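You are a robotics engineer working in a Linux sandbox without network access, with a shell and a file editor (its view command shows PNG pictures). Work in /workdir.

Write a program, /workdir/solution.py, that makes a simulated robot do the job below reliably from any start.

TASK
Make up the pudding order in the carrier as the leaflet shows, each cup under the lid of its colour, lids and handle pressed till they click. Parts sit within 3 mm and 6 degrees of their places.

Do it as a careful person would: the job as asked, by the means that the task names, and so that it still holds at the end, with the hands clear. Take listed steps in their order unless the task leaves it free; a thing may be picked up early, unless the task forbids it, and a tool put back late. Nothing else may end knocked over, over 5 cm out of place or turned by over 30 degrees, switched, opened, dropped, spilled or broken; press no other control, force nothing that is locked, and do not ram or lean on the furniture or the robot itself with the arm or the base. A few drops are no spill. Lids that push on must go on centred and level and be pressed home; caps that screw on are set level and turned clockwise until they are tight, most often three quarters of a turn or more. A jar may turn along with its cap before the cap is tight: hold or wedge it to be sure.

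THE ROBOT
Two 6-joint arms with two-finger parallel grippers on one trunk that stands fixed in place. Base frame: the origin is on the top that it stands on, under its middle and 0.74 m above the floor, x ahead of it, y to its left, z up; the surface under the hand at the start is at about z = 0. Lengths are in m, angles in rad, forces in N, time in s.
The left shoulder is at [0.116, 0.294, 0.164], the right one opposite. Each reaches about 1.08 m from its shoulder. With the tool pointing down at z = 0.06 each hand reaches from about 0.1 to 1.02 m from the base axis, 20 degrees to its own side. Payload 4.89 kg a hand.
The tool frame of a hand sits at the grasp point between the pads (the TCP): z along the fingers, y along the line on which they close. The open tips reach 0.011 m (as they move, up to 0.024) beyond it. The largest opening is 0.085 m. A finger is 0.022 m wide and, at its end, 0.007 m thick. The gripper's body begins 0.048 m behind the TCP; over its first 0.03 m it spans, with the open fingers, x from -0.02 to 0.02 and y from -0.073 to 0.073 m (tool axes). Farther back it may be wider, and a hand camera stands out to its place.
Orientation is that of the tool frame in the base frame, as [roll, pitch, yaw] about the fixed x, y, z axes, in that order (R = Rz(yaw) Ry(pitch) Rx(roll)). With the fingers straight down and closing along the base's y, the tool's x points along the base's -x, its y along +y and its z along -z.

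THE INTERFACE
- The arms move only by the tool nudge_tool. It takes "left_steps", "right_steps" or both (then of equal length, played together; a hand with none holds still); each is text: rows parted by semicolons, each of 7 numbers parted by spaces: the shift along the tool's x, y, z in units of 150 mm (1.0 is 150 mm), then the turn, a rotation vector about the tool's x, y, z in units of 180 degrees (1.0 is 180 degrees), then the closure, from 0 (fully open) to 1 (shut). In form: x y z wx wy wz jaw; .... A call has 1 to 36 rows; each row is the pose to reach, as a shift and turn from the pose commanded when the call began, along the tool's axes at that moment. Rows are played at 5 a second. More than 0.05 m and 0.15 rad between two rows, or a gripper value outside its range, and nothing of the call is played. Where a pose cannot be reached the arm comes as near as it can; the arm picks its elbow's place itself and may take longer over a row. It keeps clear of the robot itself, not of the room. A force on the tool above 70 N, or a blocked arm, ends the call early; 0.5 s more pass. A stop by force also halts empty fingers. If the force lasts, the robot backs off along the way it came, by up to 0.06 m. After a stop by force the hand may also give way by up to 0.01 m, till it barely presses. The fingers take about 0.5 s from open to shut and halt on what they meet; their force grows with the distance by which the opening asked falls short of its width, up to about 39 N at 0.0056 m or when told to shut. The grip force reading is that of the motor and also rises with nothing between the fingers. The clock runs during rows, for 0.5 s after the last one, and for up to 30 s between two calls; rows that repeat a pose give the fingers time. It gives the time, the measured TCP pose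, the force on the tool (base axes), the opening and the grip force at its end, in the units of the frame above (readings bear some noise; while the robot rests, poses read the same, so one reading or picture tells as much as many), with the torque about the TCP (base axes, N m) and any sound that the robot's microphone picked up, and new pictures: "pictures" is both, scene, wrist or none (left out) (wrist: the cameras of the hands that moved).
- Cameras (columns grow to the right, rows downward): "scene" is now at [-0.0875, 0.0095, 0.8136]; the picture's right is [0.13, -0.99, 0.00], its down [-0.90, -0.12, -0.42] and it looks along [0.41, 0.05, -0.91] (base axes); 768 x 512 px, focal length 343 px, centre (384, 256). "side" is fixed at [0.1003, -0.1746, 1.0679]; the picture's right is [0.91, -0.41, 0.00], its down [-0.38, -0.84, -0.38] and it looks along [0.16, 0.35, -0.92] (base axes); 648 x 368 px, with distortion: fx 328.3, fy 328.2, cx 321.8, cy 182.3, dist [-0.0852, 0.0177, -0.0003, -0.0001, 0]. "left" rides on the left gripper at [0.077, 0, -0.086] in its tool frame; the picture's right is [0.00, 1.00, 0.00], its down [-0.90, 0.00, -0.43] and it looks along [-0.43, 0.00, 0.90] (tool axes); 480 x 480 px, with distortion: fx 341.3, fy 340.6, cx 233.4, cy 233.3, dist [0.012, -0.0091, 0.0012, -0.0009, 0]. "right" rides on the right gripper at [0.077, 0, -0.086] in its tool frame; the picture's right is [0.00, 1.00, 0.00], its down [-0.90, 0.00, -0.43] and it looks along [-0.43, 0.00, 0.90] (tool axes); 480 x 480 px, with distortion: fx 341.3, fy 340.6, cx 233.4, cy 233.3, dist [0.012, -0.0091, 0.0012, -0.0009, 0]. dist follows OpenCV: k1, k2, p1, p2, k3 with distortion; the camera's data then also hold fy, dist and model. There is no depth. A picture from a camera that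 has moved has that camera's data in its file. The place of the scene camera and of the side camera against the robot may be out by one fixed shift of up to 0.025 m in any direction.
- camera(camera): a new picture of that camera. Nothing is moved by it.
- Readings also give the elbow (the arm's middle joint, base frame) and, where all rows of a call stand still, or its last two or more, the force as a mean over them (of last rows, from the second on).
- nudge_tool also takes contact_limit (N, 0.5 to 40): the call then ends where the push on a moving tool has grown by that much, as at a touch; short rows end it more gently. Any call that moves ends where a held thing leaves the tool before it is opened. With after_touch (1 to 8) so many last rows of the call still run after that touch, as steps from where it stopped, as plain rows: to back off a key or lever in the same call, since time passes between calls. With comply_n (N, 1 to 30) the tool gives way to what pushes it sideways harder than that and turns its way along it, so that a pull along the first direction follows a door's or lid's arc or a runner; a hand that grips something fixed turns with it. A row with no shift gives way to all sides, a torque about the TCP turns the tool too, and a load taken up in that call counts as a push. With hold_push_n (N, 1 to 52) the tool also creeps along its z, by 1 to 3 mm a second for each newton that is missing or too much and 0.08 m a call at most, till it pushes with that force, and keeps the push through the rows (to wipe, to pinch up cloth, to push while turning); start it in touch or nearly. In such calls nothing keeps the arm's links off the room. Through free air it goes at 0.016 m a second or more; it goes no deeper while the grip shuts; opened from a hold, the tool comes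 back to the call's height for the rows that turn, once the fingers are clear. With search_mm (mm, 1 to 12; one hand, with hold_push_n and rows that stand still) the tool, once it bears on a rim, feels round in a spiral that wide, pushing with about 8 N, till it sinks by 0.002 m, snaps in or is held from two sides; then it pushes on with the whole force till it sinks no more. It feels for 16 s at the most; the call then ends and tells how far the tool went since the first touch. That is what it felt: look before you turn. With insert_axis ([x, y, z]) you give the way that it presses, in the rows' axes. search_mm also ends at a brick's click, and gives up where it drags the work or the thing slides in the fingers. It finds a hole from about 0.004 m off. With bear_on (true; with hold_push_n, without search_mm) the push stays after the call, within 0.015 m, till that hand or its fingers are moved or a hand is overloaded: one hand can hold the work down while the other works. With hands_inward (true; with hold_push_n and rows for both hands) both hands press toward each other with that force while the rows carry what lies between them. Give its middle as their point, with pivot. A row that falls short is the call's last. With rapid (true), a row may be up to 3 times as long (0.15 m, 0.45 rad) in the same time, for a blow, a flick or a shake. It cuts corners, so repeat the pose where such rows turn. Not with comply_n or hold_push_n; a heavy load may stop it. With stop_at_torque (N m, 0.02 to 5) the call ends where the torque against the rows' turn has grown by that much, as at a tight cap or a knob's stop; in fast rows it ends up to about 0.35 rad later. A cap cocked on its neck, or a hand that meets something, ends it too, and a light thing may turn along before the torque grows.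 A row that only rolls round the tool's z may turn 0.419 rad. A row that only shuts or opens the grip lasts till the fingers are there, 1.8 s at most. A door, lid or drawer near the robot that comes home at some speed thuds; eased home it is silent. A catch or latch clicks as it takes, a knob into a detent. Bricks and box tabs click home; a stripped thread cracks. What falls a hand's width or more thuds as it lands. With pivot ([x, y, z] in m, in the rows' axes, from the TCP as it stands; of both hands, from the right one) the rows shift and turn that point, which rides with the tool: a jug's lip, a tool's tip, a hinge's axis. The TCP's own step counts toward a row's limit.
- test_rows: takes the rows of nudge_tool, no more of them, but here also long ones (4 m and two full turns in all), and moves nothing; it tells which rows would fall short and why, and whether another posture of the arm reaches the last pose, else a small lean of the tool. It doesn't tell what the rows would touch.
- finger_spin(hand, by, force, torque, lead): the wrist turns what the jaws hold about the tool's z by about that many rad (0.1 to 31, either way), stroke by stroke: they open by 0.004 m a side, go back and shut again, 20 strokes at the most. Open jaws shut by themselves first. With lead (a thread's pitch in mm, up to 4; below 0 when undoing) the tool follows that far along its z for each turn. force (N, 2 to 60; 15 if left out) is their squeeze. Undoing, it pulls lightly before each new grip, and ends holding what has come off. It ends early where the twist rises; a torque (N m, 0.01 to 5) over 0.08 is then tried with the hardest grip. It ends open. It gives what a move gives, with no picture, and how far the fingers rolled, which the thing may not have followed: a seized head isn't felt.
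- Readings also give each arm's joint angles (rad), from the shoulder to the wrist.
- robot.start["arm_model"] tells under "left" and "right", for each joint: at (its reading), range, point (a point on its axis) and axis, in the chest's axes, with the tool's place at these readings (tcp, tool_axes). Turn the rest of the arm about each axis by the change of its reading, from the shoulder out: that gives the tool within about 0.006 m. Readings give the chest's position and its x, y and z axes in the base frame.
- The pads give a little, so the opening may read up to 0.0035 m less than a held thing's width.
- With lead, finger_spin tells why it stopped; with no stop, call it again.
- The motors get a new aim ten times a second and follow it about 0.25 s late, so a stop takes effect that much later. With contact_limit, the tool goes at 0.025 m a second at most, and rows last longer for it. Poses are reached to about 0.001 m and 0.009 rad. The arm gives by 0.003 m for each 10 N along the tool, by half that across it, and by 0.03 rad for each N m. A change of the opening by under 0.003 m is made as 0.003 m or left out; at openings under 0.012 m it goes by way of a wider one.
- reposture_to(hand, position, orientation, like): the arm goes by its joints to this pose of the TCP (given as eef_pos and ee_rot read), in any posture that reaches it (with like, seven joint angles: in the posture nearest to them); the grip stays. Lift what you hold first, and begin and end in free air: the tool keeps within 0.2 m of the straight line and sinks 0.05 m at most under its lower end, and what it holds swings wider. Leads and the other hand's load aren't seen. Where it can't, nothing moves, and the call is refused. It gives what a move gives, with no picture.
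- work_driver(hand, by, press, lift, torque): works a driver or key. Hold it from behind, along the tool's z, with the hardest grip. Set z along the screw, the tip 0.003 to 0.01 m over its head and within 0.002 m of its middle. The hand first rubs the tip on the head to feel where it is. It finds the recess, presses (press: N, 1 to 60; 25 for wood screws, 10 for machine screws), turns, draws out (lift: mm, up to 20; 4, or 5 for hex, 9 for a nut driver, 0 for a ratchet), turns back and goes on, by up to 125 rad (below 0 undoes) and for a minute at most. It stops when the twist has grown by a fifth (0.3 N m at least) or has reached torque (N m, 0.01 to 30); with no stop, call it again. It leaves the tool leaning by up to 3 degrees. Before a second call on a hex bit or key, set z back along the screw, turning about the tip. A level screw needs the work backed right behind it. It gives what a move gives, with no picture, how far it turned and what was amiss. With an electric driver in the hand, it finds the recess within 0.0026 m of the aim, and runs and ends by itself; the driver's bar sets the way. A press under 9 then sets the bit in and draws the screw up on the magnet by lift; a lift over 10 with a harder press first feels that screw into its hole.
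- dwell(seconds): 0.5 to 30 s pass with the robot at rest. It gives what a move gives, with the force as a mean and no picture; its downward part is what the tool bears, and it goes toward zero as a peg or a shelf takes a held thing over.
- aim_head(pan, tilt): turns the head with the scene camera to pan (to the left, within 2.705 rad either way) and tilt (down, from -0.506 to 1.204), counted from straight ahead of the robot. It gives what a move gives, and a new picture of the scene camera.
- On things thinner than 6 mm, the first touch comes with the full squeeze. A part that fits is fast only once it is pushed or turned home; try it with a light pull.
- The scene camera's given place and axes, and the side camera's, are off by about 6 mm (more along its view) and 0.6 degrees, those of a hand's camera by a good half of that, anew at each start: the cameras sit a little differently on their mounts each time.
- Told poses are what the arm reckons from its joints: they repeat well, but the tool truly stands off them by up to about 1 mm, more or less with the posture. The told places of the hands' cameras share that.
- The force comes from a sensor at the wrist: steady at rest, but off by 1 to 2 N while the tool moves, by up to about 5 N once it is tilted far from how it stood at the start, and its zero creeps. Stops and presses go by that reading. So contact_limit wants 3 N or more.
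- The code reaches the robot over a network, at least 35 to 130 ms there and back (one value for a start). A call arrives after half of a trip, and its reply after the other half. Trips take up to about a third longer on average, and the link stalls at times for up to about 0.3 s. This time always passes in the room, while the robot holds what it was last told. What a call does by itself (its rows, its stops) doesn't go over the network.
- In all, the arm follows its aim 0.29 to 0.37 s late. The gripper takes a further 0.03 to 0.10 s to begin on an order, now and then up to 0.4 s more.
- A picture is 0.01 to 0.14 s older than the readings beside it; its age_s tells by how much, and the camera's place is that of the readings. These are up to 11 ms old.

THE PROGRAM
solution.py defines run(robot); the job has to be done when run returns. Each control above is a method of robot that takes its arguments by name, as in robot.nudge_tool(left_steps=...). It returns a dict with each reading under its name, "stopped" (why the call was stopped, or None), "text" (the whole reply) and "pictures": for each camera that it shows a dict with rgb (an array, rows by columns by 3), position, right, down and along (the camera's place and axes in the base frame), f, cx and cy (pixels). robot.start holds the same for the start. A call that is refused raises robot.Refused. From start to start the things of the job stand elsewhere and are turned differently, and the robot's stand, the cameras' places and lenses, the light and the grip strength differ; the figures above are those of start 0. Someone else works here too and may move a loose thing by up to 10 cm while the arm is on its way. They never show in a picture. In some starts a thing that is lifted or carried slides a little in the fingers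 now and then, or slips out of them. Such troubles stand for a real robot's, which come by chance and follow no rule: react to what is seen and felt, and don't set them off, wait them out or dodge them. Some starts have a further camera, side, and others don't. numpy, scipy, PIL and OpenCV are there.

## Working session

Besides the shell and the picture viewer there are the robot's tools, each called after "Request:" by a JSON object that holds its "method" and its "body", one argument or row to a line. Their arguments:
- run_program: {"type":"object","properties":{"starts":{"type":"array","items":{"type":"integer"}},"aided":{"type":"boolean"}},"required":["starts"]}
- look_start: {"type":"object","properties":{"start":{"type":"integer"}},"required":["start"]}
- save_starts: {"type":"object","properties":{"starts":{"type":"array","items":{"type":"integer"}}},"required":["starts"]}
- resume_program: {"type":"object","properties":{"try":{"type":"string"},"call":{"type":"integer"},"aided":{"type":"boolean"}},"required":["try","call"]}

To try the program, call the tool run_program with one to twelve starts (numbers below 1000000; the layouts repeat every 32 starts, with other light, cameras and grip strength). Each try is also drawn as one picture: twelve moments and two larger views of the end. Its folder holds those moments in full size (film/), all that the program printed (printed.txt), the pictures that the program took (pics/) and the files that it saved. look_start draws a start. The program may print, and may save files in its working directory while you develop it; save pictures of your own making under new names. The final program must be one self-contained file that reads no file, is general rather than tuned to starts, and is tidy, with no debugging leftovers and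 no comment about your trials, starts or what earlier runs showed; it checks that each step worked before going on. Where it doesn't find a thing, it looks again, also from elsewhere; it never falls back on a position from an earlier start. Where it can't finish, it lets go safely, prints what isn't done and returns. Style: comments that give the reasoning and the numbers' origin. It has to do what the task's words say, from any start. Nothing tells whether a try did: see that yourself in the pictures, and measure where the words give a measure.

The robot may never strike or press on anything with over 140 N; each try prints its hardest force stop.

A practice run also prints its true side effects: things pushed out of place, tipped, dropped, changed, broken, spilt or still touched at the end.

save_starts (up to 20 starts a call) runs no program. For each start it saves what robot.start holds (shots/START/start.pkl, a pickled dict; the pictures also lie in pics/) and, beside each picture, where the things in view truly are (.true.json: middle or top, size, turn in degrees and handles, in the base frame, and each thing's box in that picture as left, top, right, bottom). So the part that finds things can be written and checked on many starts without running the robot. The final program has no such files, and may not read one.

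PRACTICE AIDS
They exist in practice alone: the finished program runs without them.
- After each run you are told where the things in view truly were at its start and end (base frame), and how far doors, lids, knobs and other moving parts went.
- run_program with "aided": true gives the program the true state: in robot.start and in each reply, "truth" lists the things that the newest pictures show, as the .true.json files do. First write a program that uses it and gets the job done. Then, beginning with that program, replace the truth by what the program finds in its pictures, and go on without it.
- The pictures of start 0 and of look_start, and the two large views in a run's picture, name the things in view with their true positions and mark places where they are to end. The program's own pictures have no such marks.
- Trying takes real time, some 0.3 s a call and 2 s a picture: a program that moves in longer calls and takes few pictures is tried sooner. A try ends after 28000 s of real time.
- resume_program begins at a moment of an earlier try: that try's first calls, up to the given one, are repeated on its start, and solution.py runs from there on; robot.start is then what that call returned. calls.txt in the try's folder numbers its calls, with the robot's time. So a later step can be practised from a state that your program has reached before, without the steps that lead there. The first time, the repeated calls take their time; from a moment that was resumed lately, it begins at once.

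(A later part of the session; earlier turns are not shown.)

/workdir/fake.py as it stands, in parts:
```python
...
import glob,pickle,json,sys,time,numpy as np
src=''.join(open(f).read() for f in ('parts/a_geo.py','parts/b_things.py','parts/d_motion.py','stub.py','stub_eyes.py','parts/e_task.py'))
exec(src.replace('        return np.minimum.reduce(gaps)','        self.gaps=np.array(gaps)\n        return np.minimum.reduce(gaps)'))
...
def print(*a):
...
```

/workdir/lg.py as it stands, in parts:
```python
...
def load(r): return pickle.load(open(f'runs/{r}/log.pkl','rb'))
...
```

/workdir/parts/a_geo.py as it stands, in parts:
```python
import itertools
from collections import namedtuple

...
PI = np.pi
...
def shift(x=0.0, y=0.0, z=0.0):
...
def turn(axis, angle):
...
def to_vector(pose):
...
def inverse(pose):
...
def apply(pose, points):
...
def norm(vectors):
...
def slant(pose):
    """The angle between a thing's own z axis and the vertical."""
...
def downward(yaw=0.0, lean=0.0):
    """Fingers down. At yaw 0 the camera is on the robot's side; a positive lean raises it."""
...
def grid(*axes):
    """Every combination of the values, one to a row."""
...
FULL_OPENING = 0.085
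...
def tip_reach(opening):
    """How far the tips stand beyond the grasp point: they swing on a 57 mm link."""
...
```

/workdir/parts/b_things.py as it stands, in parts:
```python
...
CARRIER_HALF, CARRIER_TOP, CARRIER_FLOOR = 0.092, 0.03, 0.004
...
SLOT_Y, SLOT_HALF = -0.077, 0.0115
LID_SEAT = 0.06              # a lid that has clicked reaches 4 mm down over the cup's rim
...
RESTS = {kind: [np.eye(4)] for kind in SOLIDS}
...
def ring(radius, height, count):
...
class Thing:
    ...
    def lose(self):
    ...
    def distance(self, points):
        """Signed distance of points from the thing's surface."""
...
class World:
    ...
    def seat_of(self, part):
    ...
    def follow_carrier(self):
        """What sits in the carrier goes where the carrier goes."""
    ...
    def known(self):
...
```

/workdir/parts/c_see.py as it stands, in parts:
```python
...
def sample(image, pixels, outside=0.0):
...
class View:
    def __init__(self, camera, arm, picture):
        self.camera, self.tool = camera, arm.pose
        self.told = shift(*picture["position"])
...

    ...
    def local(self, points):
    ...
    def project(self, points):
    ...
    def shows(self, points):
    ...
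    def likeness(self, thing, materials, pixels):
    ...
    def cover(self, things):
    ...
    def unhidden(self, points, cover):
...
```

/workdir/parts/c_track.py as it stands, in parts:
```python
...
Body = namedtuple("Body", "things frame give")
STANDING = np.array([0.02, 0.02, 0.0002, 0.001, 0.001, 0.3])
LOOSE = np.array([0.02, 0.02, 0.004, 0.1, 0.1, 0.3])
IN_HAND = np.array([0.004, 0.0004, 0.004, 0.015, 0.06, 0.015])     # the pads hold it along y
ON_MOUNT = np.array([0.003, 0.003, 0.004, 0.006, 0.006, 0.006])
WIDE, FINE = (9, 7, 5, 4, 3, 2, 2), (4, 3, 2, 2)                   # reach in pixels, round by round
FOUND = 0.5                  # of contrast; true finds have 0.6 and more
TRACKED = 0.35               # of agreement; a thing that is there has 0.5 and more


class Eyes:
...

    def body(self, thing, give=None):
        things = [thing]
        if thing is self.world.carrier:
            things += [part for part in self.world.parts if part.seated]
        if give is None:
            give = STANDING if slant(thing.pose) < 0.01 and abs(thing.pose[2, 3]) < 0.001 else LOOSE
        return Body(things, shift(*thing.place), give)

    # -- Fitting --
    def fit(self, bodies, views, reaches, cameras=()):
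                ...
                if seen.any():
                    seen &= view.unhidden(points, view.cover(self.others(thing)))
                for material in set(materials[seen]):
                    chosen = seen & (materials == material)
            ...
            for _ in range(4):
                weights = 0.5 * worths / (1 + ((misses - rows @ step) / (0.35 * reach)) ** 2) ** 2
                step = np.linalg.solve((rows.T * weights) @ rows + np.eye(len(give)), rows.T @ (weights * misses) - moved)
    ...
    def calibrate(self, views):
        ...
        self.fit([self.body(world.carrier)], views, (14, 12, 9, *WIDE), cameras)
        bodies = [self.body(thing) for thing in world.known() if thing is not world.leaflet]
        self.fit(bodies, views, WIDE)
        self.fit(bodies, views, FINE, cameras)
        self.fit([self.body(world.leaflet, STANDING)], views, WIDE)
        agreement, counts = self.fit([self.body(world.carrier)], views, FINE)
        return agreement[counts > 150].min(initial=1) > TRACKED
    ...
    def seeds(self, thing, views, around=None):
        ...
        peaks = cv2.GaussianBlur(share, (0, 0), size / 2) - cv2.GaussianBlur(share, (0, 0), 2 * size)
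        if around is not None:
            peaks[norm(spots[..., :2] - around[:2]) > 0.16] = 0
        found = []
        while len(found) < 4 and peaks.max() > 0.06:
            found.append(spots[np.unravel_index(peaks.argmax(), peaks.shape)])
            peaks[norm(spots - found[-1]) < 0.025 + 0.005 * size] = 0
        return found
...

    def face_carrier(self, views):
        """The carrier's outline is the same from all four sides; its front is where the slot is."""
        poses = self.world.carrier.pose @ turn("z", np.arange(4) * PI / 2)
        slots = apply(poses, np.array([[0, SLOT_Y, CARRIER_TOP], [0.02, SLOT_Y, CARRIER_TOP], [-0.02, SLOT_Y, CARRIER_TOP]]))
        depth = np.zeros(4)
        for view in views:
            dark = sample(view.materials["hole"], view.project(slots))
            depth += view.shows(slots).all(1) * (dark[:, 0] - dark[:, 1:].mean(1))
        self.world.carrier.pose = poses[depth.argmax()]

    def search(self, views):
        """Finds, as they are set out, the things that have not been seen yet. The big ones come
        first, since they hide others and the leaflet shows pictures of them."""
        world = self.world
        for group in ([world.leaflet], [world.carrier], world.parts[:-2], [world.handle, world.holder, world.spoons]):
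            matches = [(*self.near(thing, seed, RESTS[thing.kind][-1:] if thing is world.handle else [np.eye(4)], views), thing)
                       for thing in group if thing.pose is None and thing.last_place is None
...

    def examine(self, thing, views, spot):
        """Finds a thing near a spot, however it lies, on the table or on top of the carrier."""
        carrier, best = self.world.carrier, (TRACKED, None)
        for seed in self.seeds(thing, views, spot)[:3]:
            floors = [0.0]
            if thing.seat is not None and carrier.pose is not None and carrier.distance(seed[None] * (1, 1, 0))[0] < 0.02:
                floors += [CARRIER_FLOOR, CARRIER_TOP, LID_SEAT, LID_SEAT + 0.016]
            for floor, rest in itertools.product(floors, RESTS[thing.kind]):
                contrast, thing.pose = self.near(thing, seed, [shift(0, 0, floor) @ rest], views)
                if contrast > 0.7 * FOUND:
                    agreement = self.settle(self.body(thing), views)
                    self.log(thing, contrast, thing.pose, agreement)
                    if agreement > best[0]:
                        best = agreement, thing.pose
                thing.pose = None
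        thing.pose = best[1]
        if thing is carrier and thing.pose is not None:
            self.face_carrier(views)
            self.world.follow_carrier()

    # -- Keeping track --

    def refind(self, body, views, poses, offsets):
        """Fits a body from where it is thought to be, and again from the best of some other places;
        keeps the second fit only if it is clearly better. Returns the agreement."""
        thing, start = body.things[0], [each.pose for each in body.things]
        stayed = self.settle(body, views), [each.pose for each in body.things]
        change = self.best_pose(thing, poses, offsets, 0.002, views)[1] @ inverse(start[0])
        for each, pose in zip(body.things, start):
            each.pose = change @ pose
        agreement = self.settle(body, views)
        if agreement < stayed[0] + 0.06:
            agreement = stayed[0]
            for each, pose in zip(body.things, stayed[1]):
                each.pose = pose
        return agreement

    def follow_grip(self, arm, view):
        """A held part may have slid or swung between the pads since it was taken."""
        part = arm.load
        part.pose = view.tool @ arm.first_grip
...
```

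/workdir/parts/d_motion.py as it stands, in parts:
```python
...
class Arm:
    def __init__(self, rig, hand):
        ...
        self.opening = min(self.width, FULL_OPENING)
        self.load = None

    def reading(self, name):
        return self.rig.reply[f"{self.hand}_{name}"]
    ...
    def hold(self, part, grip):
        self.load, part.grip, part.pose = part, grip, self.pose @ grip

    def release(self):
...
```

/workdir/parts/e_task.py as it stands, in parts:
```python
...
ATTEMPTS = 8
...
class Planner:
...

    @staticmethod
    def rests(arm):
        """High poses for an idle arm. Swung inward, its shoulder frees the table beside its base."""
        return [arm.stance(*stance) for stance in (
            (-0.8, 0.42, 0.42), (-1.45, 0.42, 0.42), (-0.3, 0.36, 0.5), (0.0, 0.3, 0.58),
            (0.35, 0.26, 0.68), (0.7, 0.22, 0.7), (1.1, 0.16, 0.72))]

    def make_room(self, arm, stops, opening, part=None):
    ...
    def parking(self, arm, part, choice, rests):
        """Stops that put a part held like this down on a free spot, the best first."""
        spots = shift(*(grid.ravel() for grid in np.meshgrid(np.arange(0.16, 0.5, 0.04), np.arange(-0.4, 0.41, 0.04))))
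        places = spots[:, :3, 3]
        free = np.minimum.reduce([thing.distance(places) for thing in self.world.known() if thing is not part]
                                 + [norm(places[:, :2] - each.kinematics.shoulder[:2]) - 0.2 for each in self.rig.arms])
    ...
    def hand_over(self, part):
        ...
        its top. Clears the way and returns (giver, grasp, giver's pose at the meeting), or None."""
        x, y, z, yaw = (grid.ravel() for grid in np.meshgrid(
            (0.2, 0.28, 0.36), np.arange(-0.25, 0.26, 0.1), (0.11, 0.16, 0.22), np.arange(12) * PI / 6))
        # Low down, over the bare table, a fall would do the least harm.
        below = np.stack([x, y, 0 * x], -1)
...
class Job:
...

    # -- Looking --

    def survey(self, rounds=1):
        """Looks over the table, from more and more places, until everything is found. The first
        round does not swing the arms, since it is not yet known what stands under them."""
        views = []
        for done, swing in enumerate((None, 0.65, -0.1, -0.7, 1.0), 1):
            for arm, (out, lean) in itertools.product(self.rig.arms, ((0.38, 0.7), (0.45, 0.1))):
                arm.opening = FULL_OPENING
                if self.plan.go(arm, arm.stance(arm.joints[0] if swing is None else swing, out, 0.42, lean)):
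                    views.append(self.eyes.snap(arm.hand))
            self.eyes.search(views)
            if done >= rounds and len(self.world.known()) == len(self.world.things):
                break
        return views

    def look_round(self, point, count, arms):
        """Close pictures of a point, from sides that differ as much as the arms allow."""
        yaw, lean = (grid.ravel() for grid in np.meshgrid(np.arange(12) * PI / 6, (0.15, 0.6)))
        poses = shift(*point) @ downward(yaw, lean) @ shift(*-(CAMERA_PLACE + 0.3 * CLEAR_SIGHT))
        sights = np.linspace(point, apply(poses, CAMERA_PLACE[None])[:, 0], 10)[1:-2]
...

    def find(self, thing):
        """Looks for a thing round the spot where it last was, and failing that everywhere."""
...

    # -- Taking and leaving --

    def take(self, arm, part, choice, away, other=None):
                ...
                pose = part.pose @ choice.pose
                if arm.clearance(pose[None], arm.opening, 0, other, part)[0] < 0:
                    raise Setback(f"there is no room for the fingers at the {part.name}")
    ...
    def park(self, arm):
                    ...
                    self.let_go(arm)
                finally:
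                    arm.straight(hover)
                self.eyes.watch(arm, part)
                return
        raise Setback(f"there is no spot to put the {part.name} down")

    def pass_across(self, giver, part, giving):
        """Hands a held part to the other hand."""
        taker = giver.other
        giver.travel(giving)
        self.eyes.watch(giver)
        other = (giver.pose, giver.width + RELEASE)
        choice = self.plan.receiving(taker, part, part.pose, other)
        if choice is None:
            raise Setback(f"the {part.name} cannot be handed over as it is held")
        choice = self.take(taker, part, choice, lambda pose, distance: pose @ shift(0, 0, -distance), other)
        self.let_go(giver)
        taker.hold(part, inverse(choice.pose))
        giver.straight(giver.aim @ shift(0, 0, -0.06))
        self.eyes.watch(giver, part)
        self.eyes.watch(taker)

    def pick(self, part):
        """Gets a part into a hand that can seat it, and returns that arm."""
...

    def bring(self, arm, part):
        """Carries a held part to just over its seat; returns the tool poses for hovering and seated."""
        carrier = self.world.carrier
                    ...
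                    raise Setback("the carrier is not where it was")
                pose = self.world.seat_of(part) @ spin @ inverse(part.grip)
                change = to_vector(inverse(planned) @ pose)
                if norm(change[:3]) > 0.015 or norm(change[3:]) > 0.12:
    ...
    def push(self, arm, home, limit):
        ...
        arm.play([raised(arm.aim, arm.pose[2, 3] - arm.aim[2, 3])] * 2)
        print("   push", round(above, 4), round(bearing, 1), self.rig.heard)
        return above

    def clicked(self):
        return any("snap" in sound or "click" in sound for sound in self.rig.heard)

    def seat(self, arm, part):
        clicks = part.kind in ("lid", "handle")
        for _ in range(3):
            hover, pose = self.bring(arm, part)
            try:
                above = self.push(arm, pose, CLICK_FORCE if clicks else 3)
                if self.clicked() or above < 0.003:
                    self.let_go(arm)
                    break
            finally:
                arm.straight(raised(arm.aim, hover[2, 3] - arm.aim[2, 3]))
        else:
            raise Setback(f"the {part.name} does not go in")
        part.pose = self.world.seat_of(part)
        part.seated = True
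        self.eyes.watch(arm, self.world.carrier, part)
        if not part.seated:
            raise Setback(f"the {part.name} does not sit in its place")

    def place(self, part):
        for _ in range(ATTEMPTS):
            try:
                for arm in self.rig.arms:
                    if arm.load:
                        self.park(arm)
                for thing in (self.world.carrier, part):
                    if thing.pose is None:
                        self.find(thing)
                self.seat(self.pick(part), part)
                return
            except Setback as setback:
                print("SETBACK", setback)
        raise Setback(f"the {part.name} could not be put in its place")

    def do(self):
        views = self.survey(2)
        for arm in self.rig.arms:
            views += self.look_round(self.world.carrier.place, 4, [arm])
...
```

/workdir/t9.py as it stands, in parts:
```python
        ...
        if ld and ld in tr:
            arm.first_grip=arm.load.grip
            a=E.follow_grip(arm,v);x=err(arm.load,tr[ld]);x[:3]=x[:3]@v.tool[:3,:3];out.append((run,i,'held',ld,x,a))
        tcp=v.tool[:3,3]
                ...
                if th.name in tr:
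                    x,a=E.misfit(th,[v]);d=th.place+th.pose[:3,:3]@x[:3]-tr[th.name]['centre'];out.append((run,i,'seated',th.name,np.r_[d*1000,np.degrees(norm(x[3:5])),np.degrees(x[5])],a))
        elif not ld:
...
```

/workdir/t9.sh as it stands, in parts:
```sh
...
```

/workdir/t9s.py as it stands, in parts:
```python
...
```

View /workdir/v/m.png

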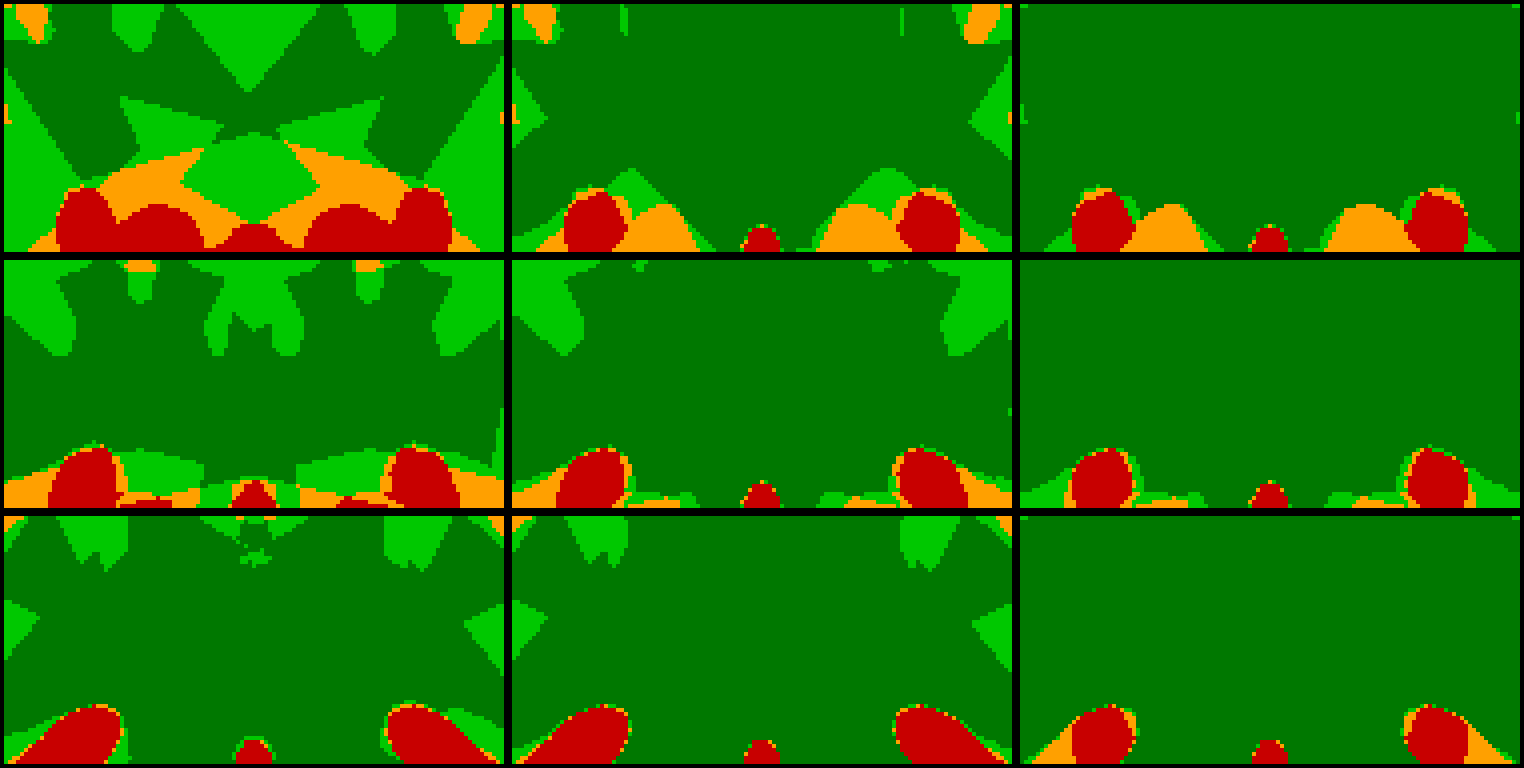

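```bash
cd /workdir && python3 - <<'E'
s=open('parts/c_track.py').read()
def rep(a,b):
    global s
    assert a in s,a
    s=s.replace(a,b)
rep('''STANDING = np.array([0.02, 0.02, 0.0002, 0.001, 0.001, 0.3])
LOOSE = np.array([0.02, 0.02, 0.004, 0.1, 0.1, 0.3])
IN_HAND = np.array([0.004, 0.0004, 0.004, 0.015, 0.06, 0.015])     # the pads hold it along y
''','''STANDING = np.array([0.02, 0.02, 0.0002, 0.001, 0.001, 0.3])
LYING = np.array([0.02, 0.02, 0.0005, 0.01, 0.01, 0.3])
LOOSE = np.array([0.01, 0.01, 0.003, 0.06, 0.06, 0.3])
IN_HAND = np.array([0.003, 0.0005, 0.002, 0.03, 0.04, 0.02])       # the pads hold it along y
''')
rep('''    def body(self, thing, give=None):
        things = [thing]
        if thing is self.world.carrier:
            things += [part for part in self.world.parts if part.seated]
        if give is None:
            give = STANDING if slant(thing.pose) < 0.01 and abs(thing.pose[2, 3]) < 0.001 else LOOSE
        return Body(things, shift(*thing.place), give)
''','''    def body(self, thing, give=STANDING):
        things = [thing]
        if thing is self.world.carrier:
            things += [part for part in self.world.parts if part.seated]
        return Body(things, shift(*thing.place), give)
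''')
rep('''                    seen &= view.unhidden(points, view.cover(self.others(thing)))
''','''                    seen &= view.unhidden(points, view.cover(set(self.others(thing)) - {self.world.leaflet}))
''')
rep("                weights = 0.5 * worths /","                # Neighbouring points err alike, so each counts as if it were 3 pixels off.\n                weights = 0.1 * worths /")
rep('''        bodies = [self.body(thing) for thing in world.known() if thing is not world.leaflet]
''','''        bodies = [self.body(thing, LYING if thing is world.handle else STANDING) for thing in self.others(world.leaflet)]
''')
rep('''        self.fit([self.body(world.leaflet, STANDING)], views, WIDE)
''','')
a=s.index("    def face_carrier");b=s.index("    def search")
s=s[:a]+'''    def face_carrier(self, views):
        """The carrier's outline is the same from all four sides. Its dark slot tells its front,
        and so do the colours of the cups that are in it."""
        poses = self.world.carrier.pose @ turn("z", np.arange(4) * PI / 2)
        slots = apply(poses, np.array([(x, SLOT_Y, CARRIER_TOP) for x in (0, -0.02, 0.02)]))
        votes = np.zeros(4)
        for view in views:
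            dark = sample(view.materials["hole"], view.project(slots))
            votes += view.shows(slots).all(1) * np.clip(dark[:, 0] - dark[:, 1:].mean(1), -1, 1)
            for cup in self.world.cups.values():
                if cup.seated:
                    tops = apply(poses @ cup.seat, ring(0.015, 0.056, 6))
                    votes += (view.shows(tops) * view.likeness(cup, ["own"], view.project(tops))).mean(1)
        self.world.carrier.pose = poses[votes.argmax()]

'''+s[b:]
rep('''        if around is not None:
            peaks[norm(spots[..., :2] - around[:2]) > 0.16] = 0
''','''        if around is not None:
            peaks[norm(spots[..., :2] - around[:2]) > 0.1] = 0
        for other in self.others(thing):
            if thing.colour and other.colour == thing.colour and not other.seated:
                peaks[norm(spots[..., :2] - other.place[:2]) < 0.03] = 0
''')
a=s.index("    def examine");
s=s[:a]+'''    def examine(self, thing, views, spot):
        """Finds a thing near a spot, however it lies, on the table or on top of the carrier."""
        carrier, best = self.world.carrier, (SURE, None)
        for seed in self.seeds(thing, views, spot)[:2] + [spot]:
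            floors = [0.0]
            if thing.seat is not None and carrier.pose is not None and carrier.distance(seed[None] * (1, 1, 0))[0] < 0.03:
                floors += [CARRIER_FLOOR, CARRIER_TOP, LID_SEAT, LID_SEAT + 0.016]
            for floor, rest in itertools.product(floors, RESTS[thing.kind]):
                contrast, thing.pose = self.near(thing, seed, [shift(0, 0, floor) @ rest], views)
                if contrast > 0.6 * FOUND:
                    # It lies flat unless it agrees clearly better when it is free to lean on something.
                    for give, doubt in ((STANDING, 0.0), (LOOSE, 0.05)):
                        agreement = self.settle(self.body(thing, give), views) - doubt
                        self.log(thing, contrast, thing.pose, agreement)
                        if agreement > best[0] and self.has_room(thing, thing.pose):
                            best = agreement, thing.pose
                thing.pose = None
        thing.pose = best[1]
        if thing is carrier and thing.pose is not None:
            self.face_carrier(views)
            self.world.follow_carrier()

    # -- Keeping track --

    def refind(self, body, views, poses, offsets):
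        """Fits a body from where it is thought to be, and again from the best of some other places;
        keeps the second fit only if it is clearly better. Returns the agreement."""
        start = [thing.pose for thing in body.things]
        agreement, stayed = self.settle(body, views), [thing.pose for thing in body.things]
        change = self.best_pose(body.things[0], poses, offsets, 0.002, views)[1] @ inverse(start[0])
        for thing, pose in zip(body.things, start):
            thing.pose = change @ pose
        if (better := self.settle(body, views)) > max(agreement + 0.05, SURE):
            return better
        for thing, pose in zip(body.things, stayed):
            thing.pose = pose
        return agreement

    def follow_grip(self, arm, views):
        """A held part may have slid or swung between the pads. Each fit sets out from the grip as
        it was taken, or as it was after a clear slide, so that errors do not add up."""
        part, tool, grip = arm.load, arm.pose, arm.firm_grip
        part.pose = tool @ grip
        across = abs(grip[0, 2]) > 0.7           # held by its stem, it can roll and slide lengthwise
        poses = [tool @ turn("y", swing) @ turn("x", roll) @ grip
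                 for swing, roll in grid(np.linspace(-0.36, 0.36, 7), (0, -0.2, 0.2) if across else (0,))]
        offsets = grid(np.arange(-20, 21) if across else np.arange(-7, 8), [0], np.arange(-1, 11)) * 0.002
        agreement = self.refind(Body([part], tool, IN_HAND), views, poses, offsets @ tool[:3, :3].T)
        part.grip = inverse(tool) @ part.pose
        change = to_vector(part.grip @ inverse(grip))
        if agreement > SURE and (norm(change[:3]) > 0.003 or norm(change[3:]) > 0.06):
            arm.firm_grip = part.grip
        return agreement

    def track(self, thing, views):
        """Brings a thing's place up to date, or gives it up as lost."""
        line = np.arange(-0.016, 0.017, 0.002)
        yaws = [0.0] if thing.round else np.arange(-8, 8) * PI / 16 if thing.kind == "spoons" else (-0.08, 0.0, 0.08)
        middle = shift(*thing.place)
        poses = middle @ turn("z", yaws) @ inverse(middle) @ thing.pose
        agreement = self.refind(self.body(thing), views, poses, grid(line, line, [0.0]))
        if agreement < TRACKED:
            thing.lose()
        self.world.follow_carrier()
        return agreement

    def review(self, views):
        """Tracks every loose thing that is in sight."""
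        for thing in self.world.known():
            if not thing.seated and thing.grip is None:
                showing = [view for view in views if view.shows(thing.place[None])[0]]
                if showing:
                    self.track(thing, sorted(showing, key=lambda view: norm(view.local(thing.place)))[:5])

    def watch(self, arm, thing=None):
        """One picture from a hand, to follow what it holds and one more thing."""
        view = self.snap(arm)
        if arm.load:
            self.follow_grip(arm, [view])
        if thing is not None and thing is arm.other.load:
            self.follow_grip(arm.other, [view, self.snap(arm.other)])
        elif thing is not None:
            self.track(thing, [view])
        return view

    def misfit(self, part, views):
        """How a part stands against its place in the carrier, as the shift of its middle and a
        rotation vector; None if it is not to be seen there."""
        part.pose = seat = self.world.seat_of(part)
        agreement = self.settle(self.body(part, LOOSE), views)
        middle = shift(*part.middle)
        error, part.pose = to_vector(inverse(seat @ middle) @ part.pose @ middle), seat
        error[5] *= not part.round
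        return error if agreement > TRACKED else None
'''
rep('''TRACKED = 0.35               # of agreement; a thing that is there has 0.5 and more
''','''TRACKED, SURE = 0.3, 0.4     # of agreement; a thing that is there has 0.45 and more
''')
open('parts/c_track.py','w').write(s)

s=open('parts/d_motion.py').read()
rep("        self.load = None\n\n    def reading","        self.load = self.firm_grip = None\n\n    def reading")
rep("        self.load, part.grip, part.pose = part, grip, self.pose @ grip\n","        self.load, self.firm_grip = part, grip\n        part.grip, part.pose = grip, self.pose @ grip\n")
open('parts/d_motion.py','w').write(s)
s=open('parts/c_see.py').read()
rep("self.camera, self.tool = camera, arm.pose","self.camera = camera")
open('parts/c_see.py','w').write(s)

s=open('parts/e_task.py').read()
rep('''    @staticmethod
    def rests(arm):
        """High poses for an idle arm. Swung inward, its shoulder frees the table beside its base."""
        return [arm.stance(*stance) for stance in (
            (-0.8, 0.42, 0.42), (-1.45, 0.42, 0.42), (-0.3, 0.36, 0.5), (0.0, 0.3, 0.58),
            (0.35, 0.26, 0.68), (0.7, 0.22, 0.7), (1.1, 0.16, 0.72))]
''','''    def rests(self, arm):
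        """High poses for an idle arm. Swung inward, its shoulder frees the table beside its base.
        Swung outward, it sweeps over the table, which has to wait till the tall spoons are found."""
        stances = ((-0.8, 0.42, 0.42), (-1.45, 0.42, 0.42), (-0.3, 0.36, 0.5), (0.0, 0.3, 0.58),
                   (0.35, 0.26, 0.68), (0.7, 0.22, 0.7), (1.1, 0.16, 0.72))
        return [arm.stance(*stance) for stance in stances[3 if self.world.spoons.pose is None else 0:]]
''')
rep('''        spots = shift(*(grid.ravel() for grid in np.meshgrid(np.arange(0.16, 0.5, 0.04), np.arange(-0.4, 0.41, 0.04))))
        places = spots[:, :3, 3]
''','''        places = grid(np.arange(0.16, 0.5, 0.04), np.arange(-0.4, 0.41, 0.04), [0.0])
        spots = shift(*places.T)
''')
rep('''        x, y, z, yaw = (grid.ravel() for grid in np.meshgrid(
            (0.2, 0.28, 0.36), np.arange(-0.25, 0.26, 0.1), (0.11, 0.16, 0.22), np.arange(12) * PI / 6))
''','''        x, y, z, yaw = grid((0.2, 0.28, 0.36), np.arange(-0.25, 0.26, 0.1), (0.11, 0.16, 0.22),
                            np.arange(12) * PI / 6).T
''')
a=s.index("    # -- Looking --");b=s.index("    def look_round")
s=s[:a]+'''    # -- Looking --

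    def survey(self, rounds):
        """Pictures of the whole table, from more and more sides while some thing has not been seen."""
        views = []
        for done, swing in enumerate((0.3, 0.7, 1.0, -0.1, -0.7), 1):
            for arm in self.rig.arms:
                arm.opening = FULL_OPENING
                for out, height, sideways, lean in ((0.36, 0.45, 0.5, 0.4), (0.36, 0.45, -0.5, 0.4), (0.38, 0.42, 0.0, 0.7)):
                    pose = arm.stance(swing, out, height) @ turn("x", sideways * arm.kinematics.side) @ turn("y", lean)
                    if self.plan.go(arm, pose):
                        views.append(self.eyes.snap(arm))
            self.eyes.search(views)
            unseen = {thing for thing in self.world.things if thing.pose is None and thing.last_place is None}
            if done >= rounds and (not unseen or done > 2 and unseen == {self.world.holder}):
                break
        return views

'''+s[b:]
rep("        yaw, lean = (grid.ravel() for grid in np.meshgrid(np.arange(12) * PI / 6, (0.15, 0.6)))\n","        yaw, lean = grid(np.arange(12) * PI / 6, (0.15, 0.6)).T\n")
rep("views.append(self.eyes.snap(arm.hand))","views.append(self.eyes.snap(arm))")
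a=s.index("    def find(");b=s.index("    # -- Taking and leaving --")
s=s[:a]+'''    def get_bearings(self):
        """Finds everything, and learns how the cameras sit by looking at the carrier from all round."""
        for rounds in (1, 2, 3):
            views = self.survey(rounds)
            if self.world.carrier.pose is not None:
                for arm in self.rig.arms:
                    views += self.look_round(self.world.carrier.place, 4, [arm])
                if self.eyes.calibrate(views):
                    self.take_stock(views)
                    return
            for thing in self.world.things:
                thing.pose = None
        raise Setback("the carrier was not found")

    def take_stock(self, views):
        """Checks every thing against these pictures, and goes looking for those that are lost:
        wherever their colour shows, nearest to their last place first."""
        self.eyes.review(views)
        for thing in self.world.things:
            if thing.pose is None and not thing.seated:
                spots = list(self.eyes.seeds(thing, views))
                if thing.last_place is not None:
                    spots.append(np.append(thing.last_place[:2], 0.03))
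                    spots.sort(key=lambda spot: 0.12 if spot is spots[-1] else norm((spot - thing.last_place)[:2]))
                for spot in spots:
                    self.eyes.examine(thing, self.look_round(spot, 3, self.rig.arms), spot)
                    if thing.pose is not None:
                        break

'''+s[b:]
rep('''                    spots.append(np.append(thing.last_place[:2], 0.03))
                    spots.sort(key=lambda spot: 0.12 if spot is spots[-1] else norm((spot - thing.last_place)[:2]))
''','''                    spots.sort(key=lambda spot: norm((spot - thing.last_place)[:2]))
                    spots.insert(1, np.append(thing.last_place[:2], 0.03))
''')
rep('''                if arm.clearance(pose[None]''','''                if arm.clearance(pose[None]''')
rep('''                finally:
                    arm.straight(hover)
                self.eyes.watch(arm, part)
                return
''','''                finally:
                    arm.straight(hover)
                part.lose()
                self.eyes.examine(part, self.look_round(part.last_place, 3, self.rig.arms), part.last_place)
                return
''')
a=s.index("    def pass_across(");b=s.index("    def pick(")
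s=s[:a]+'''    def pass_across(self, giver, part, giving):
        """Hands a held part to the other hand."""
        taker = giver.other
        giver.travel(giving)
        other = (giver.pose, giver.width + RELEASE)
        choice = self.plan.receiving(taker, part, part.pose, other)
        if choice is None:
            raise Setback(f"the {part.name} cannot be handed over as it is held")
        choice = self.take(taker, part, choice, lambda pose, distance: pose @ shift(0, 0, -distance), other)
        self.let_go(giver)
        taker.hold(part, inverse(choice.pose))
        giver.straight(giver.aim @ shift(0, 0, -0.06))
        self.eyes.watch(giver, part)

'''+s[b:]
a=s.index("    def clicked(")
s=s[:a]+'''    def clicked(self):
        return any("snap" in sound or "click" in sound for sound in self.rig.heard)

    def press(self, arm, part):
        """Presses a part home with the shut fingertips, which cannot slide as a grip can."""
        hover, top = arm.aim, self.world.seat_of(part) @ shift(*2 * part.middle)
        home = shift(*top[:3, 3]) @ downward(tool_state(hover)[3]) @ shift(0, 0, -tip_reach(0))
        try:
            arm.jaws(0)
            arm.straight(raised(home, 0.012))
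            self.push(arm, home, CLICK_FORCE)
        finally:
            arm.straight(hover)
            arm.jaws(FULL_OPENING)

    def seat(self, arm, part):
        clicks = part.kind in ("lid", "handle")
        # What stands on the rim of its place is tried again, then a little to each side.
        for aside in np.array([(0, 0), (0, 0), (1, 0), (-1, 0), (0, 1), (0, -1)]) * 0.0025:
            hover, pose = self.bring(arm, part, aside)
            try:
                above = self.push(arm, pose, CLICK_FORCE if clicks else 3)
                if self.clicked() or above < 0.004:
                    self.let_go(arm)
                    part.pose = self.world.seat_of(part)
                    break
            finally:
                arm.straight(raised(arm.aim, hover[2, 3] - arm.aim[2, 3]))
        else:
            raise Setback(f"the {part.name} does not go in")
        if clicks and not self.clicked():
            self.press(arm, part)
        part.seated = True
        view = self.eyes.watch(arm, self.world.carrier)
        if clicks and self.clicked():
            return
        # One picture only shows gross faults; the last inspection is the exact one.
        error = None if clicks or part.pose is None else self.eyes.misfit(part, [view])
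        if error is None or norm(error[:3]) > 0.008 or norm(error[3:]) > 0.2:
            part.lose()
            raise Setback(f"the {part.name} does not sit in its place")
        if part.kind == "cup":
            # It has 1.5 mm of play in its well, and its lid has to meet it where it stands.
            for each in (part, self.world.lids[part.colour]):
                each.seat = each.seat @ shift(*np.clip(error[:2], -0.0015, 0.0015))

    # -- The whole order --

    def stand_clear(self):
        """Puts down what the hands hold and raises both arms to a rest."""
        for arm in self.rig.arms:
            if arm.load:
                self.park(arm)
        for arm in sorted(self.rig.arms, key=lambda arm: arm.aim[2, 3]):
            any(self.plan.go(arm, rest) for rest in self.plan.rests(arm))

    def place(self, part):
        for attempt in range(ATTEMPTS):
            try:
                if attempt:
                    self.stand_clear()
                    self.take_stock(self.survey((attempt + 1) // 2))
                for thing in (self.world.carrier, part):
                    if thing.pose is None:
                        raise Setback(f"the {thing.name} was not found")
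                self.seat(self.pick(part), part)
                return
            except Setback as setback:
                print(f"Trying again: {setback}.")
        raise Setback(f"the {part.name} could not be put in its place")

    def inspect(self):
        """Looks at the order from three sides; what is out of its place counts as lost."""
        carrier = self.world.carrier
        views = self.look_round(carrier.place + (0, 0, 0.04), 3, self.rig.arms)
        self.eyes.track(carrier, views)
        for part in self.world.parts if carrier.pose is not None else []:
            error = self.eyes.misfit(part, views)
            if error is None or norm(error[:3]) > 0.004 or norm(error[3:]) > 0.14:
                part.lose()

    def do(self):
        """The leaflet's steps in their order: the four cups, the lids, the spoons, the handle."""
        self.get_bearings()
        for _ in range(2):
            for part in self.world.parts:
                if not part.seated:
                    self.place(part)
            self.inspect()
            if all(part.seated for part in self.world.parts):
                break
        self.stand_clear()

    def give_up(self):
        """Sets down whatever is still held, straight below if there is no better spot."""
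        with contextlib.suppress(Setback):
            self.stand_clear()
        for arm in self.rig.arms:
            with contextlib.suppress(Setback):
                if arm.load:
                    above = arm.aim
                    arm.feel_to(raised(above, -above[2, 3]), 3)
                    self.let_go(arm)
                    arm.straight(above)


def run(robot):
    job = Job(robot)
    try:
        job.do()
    except Setback as setback:
        print(f"Stopping: {setback}.")
        job.give_up()
    left = [part.name for part in job.world.parts if not part.seated]
    print(f"Not done: {', '.join(left)}." if left else "The order is made up.")
'''
rep("    def bring(self, arm, part):\n","    def bring(self, arm, part, aside):\n")
rep("                pose = self.world.seat_of(part) @ spin @ inverse(part.grip)\n","                pose = self.world.seat_of(part) @ spin @ inverse(part.grip) @ shift(*aside)\n")
rep('''        print("   push", round(above, 4), round(bearing, 1), self.rig.heard)\n''','')
open('parts/e_task.py','w').write(s)
s=open('parts/a_geo.py').read()
rep("import itertools\n","import contextlib\nimport itertools\n")
open('parts/a_geo.py','w').write(s)

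s=open('t9.py').read()
rep("arm.first_grip=arm.load.grip","arm.firm_grip=arm.load.grip")
rep("E.follow_grip(arm,v);x=err(arm.load,tr[ld]);","E.follow_grip(arm,[v]);x=err(arm.load,tr[ld])\n            if tr[ld]['tilt']<1: x[:2]=(arm.load.pose[:2,3]-tr[ld]['centre'][:2])*1000\n            ")
s=s.replace("v.tool","arm.pose")
rep("x,a=E.misfit(th,[v]);","x=E.misfit(th,[v]);a=1;")
rep("        tcp=arm.pose[:3,3]\n","""        tcp=arm.pose[:3,3];o=arm.other;old=e['loads'][o.hand]
        if old and old in tr and norm(tcp-o.pose[:3,3])<.2:
            o.load=R.by[old];o.firm_grip=shift(.012)@o.load.grip;vs=[v]+([pv] if pv.camera is not v.camera and norm(pv.told[:3,3]-o.pose[:3,3])<.12 else [])
            a=E.follow_grip(o,vs);out.append((run,i,'joint%d'%len(vs),old,err(o.load,tr[old]),a));continue
        pv=v
""")
open('t9.py','w').write(s)
E
sh t9.sh; tail -n 3 v/a.txt | cut -c1-150; python3 t9s.py | grep -v "^carr\|survey [cl]"
```

```text
011_start38 20 True 5 [-0.33 -0.62  5.39  4.14 -0.84  2.68] [ 2.47  2.08  3.06 -6.13  4.3  -1.77]
011_start39 20 True 6 [ 3.28 -3.9   1.96 -0.63  0.5   1.75] [ 0.15 -5.23 -1.9  -1.32 -2.64  5.07]
011_start40 20 True 6 [ 2.11  0.89  2.88 -5.83 -4.18 -2.58] [ 1.69 -0.58  3.36  0.93  1.78 -4.9 ]
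held cup 135 med [-0.1  0.2 -0.1  0.6  0.0] p90 [1.3 1.4 0.9 1.3 0.0] agr 0.41 0.59 0.71 low 33:30 worst 32:40 [-8.1 -1.5 18.1]
held handle 55 med [ 0.1 -0.1 -0.4  0.3  0.0] p90 [1.3 0.9 1.1 0.7 0.6] agr 0.1 0.18 0.47 low 62:81 worst 33:82 [ 2.6  0.6 -8.3]
held lid 132 med [ 0.2  0.0 -0.6  0.5  0.0] p90 [0.9 0.9 1.1 1.1 0.0] agr 0.52 0.58 0.64 low 32:48 worst 45:60 [ 1.6 -0.5 -1.0]
held spoons 33 med [ 0.1 -0.1 -0.3  0.5 -0.0] p90 [1.5 1.2 1.0 1.0 0.3] agr 0.4 0.46 0.7 low 39:70 worst 33:71 [ 2.1  0.1 -1.7]
joint1 handle 11 med [ 0.0 -0.3  0.6  0.5  0.1] p90 [11.4 11.8  0.9  0.7  0.4] agr 0.05 0.06 0.1 low 60:76 worst 32:80 [-11.9   7.1   0.3]
joint2 handle 22 med [-0.5 -0.3  0.3 -0.4  0.1] p90 [ 1.2  1.4 12.0  0.9  0.5] agr 0.08 0.16 0.41 low 47:87 worst 32:79 [ -0.6  -0.5 -12.3]
seated cup 45 med [-0.1 -0.1  0.4  0.3  0.0] p90 [0.9 1.0 0.8 0.6 0.0] agr 1.0 1.0 1.0 low 32:25 worst 32:37 [ 1.6 -1.1  0.6]
seated handle 11 med [ 0.2  0.1  0.5  0.2 -0.2] p90 [0.8 0.8 0.9 0.3 0.4] agr 1.0 1.0 1.0 low 32:84 worst 37:84 [1.3 0.1 0.5]
seated lid 44 med [ 0.0 -0.0 -0.2  1.2  0.0] p90 [1.0 1.0 0.6 1.5 0.0] agr 1.0 1.0 1.0 low 32:49 worst 62:55 [ 0.9  1.6 -0.0]
seated spoons 11 med [ 0.1  0.1  0.3  0.6 -0.5] p90 [1.1 1.6 0.8 0.8 0.9] agr 1.0 1.0 1.0 low 32:73 worst 54:73 [-0.3  1.9 -0.5]
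survey handle 12 med [-0.4 -0.6 -0.4  0.3 -0.2] p90 [0.8 1.1 0.6 0.5 0.7] agr 0.65 0.66 0.7 low 38:-1 worst 62:-1 [-0.4  1.3 -0.3]
survey holder 12 med [ 0.2  0.1 -0.1  0.0  0.0] p90 [0.7 0.6 0.1 0.0 0.0] agr 0.64 0.72 0.77 low 60:-1 worst 62:-1 [ 0.6  1.2 -0.1]
survey spoons 11 med [-0.3 -0.1 -0.0  0.0 -0.8] p90 [1.5 1.2 0.0 0.0 3.9] agr 0.46 0.51 0.54 low 32:-1 worst 45:-1 [-2.0  0.0  0.0]
table cup 93 med [-0.1  0.1  0.0  0.0  0.0] p90 [1.0 1.0 0.0 0.0 0.0] agr 0.04 0.66 0.74 low 52:27 worst 52:27 [ 78.3 -45.1   0.1]
table handle 22 med [-0.1 -0.0  0.0  0.0 -0.1] p90 [1.1 0.8 0.1 0.0 0.7] agr 0.48 0.55 0.64 low 32:75 worst 39:75 [-1.5  0.2  0.1]
table lid 88 med [ 0.0  0.1 -0.0  0.0  0.0] p90 [0.9 0.8 0.0 0.0 0.0] agr 0.77 0.78 0.8 low 33:51 worst 45:51 [ 1.3 -0.9 -0.0]
table spoons 21 med [-0.6  0.3 -0.0  0.0 -0.5] p90 [1.6 1.2 0.2 0.0 1.7] agr 0.44 0.46 0.54 low 45:69 worst 45:69 [ 3.4  0.3 -0.0]
```

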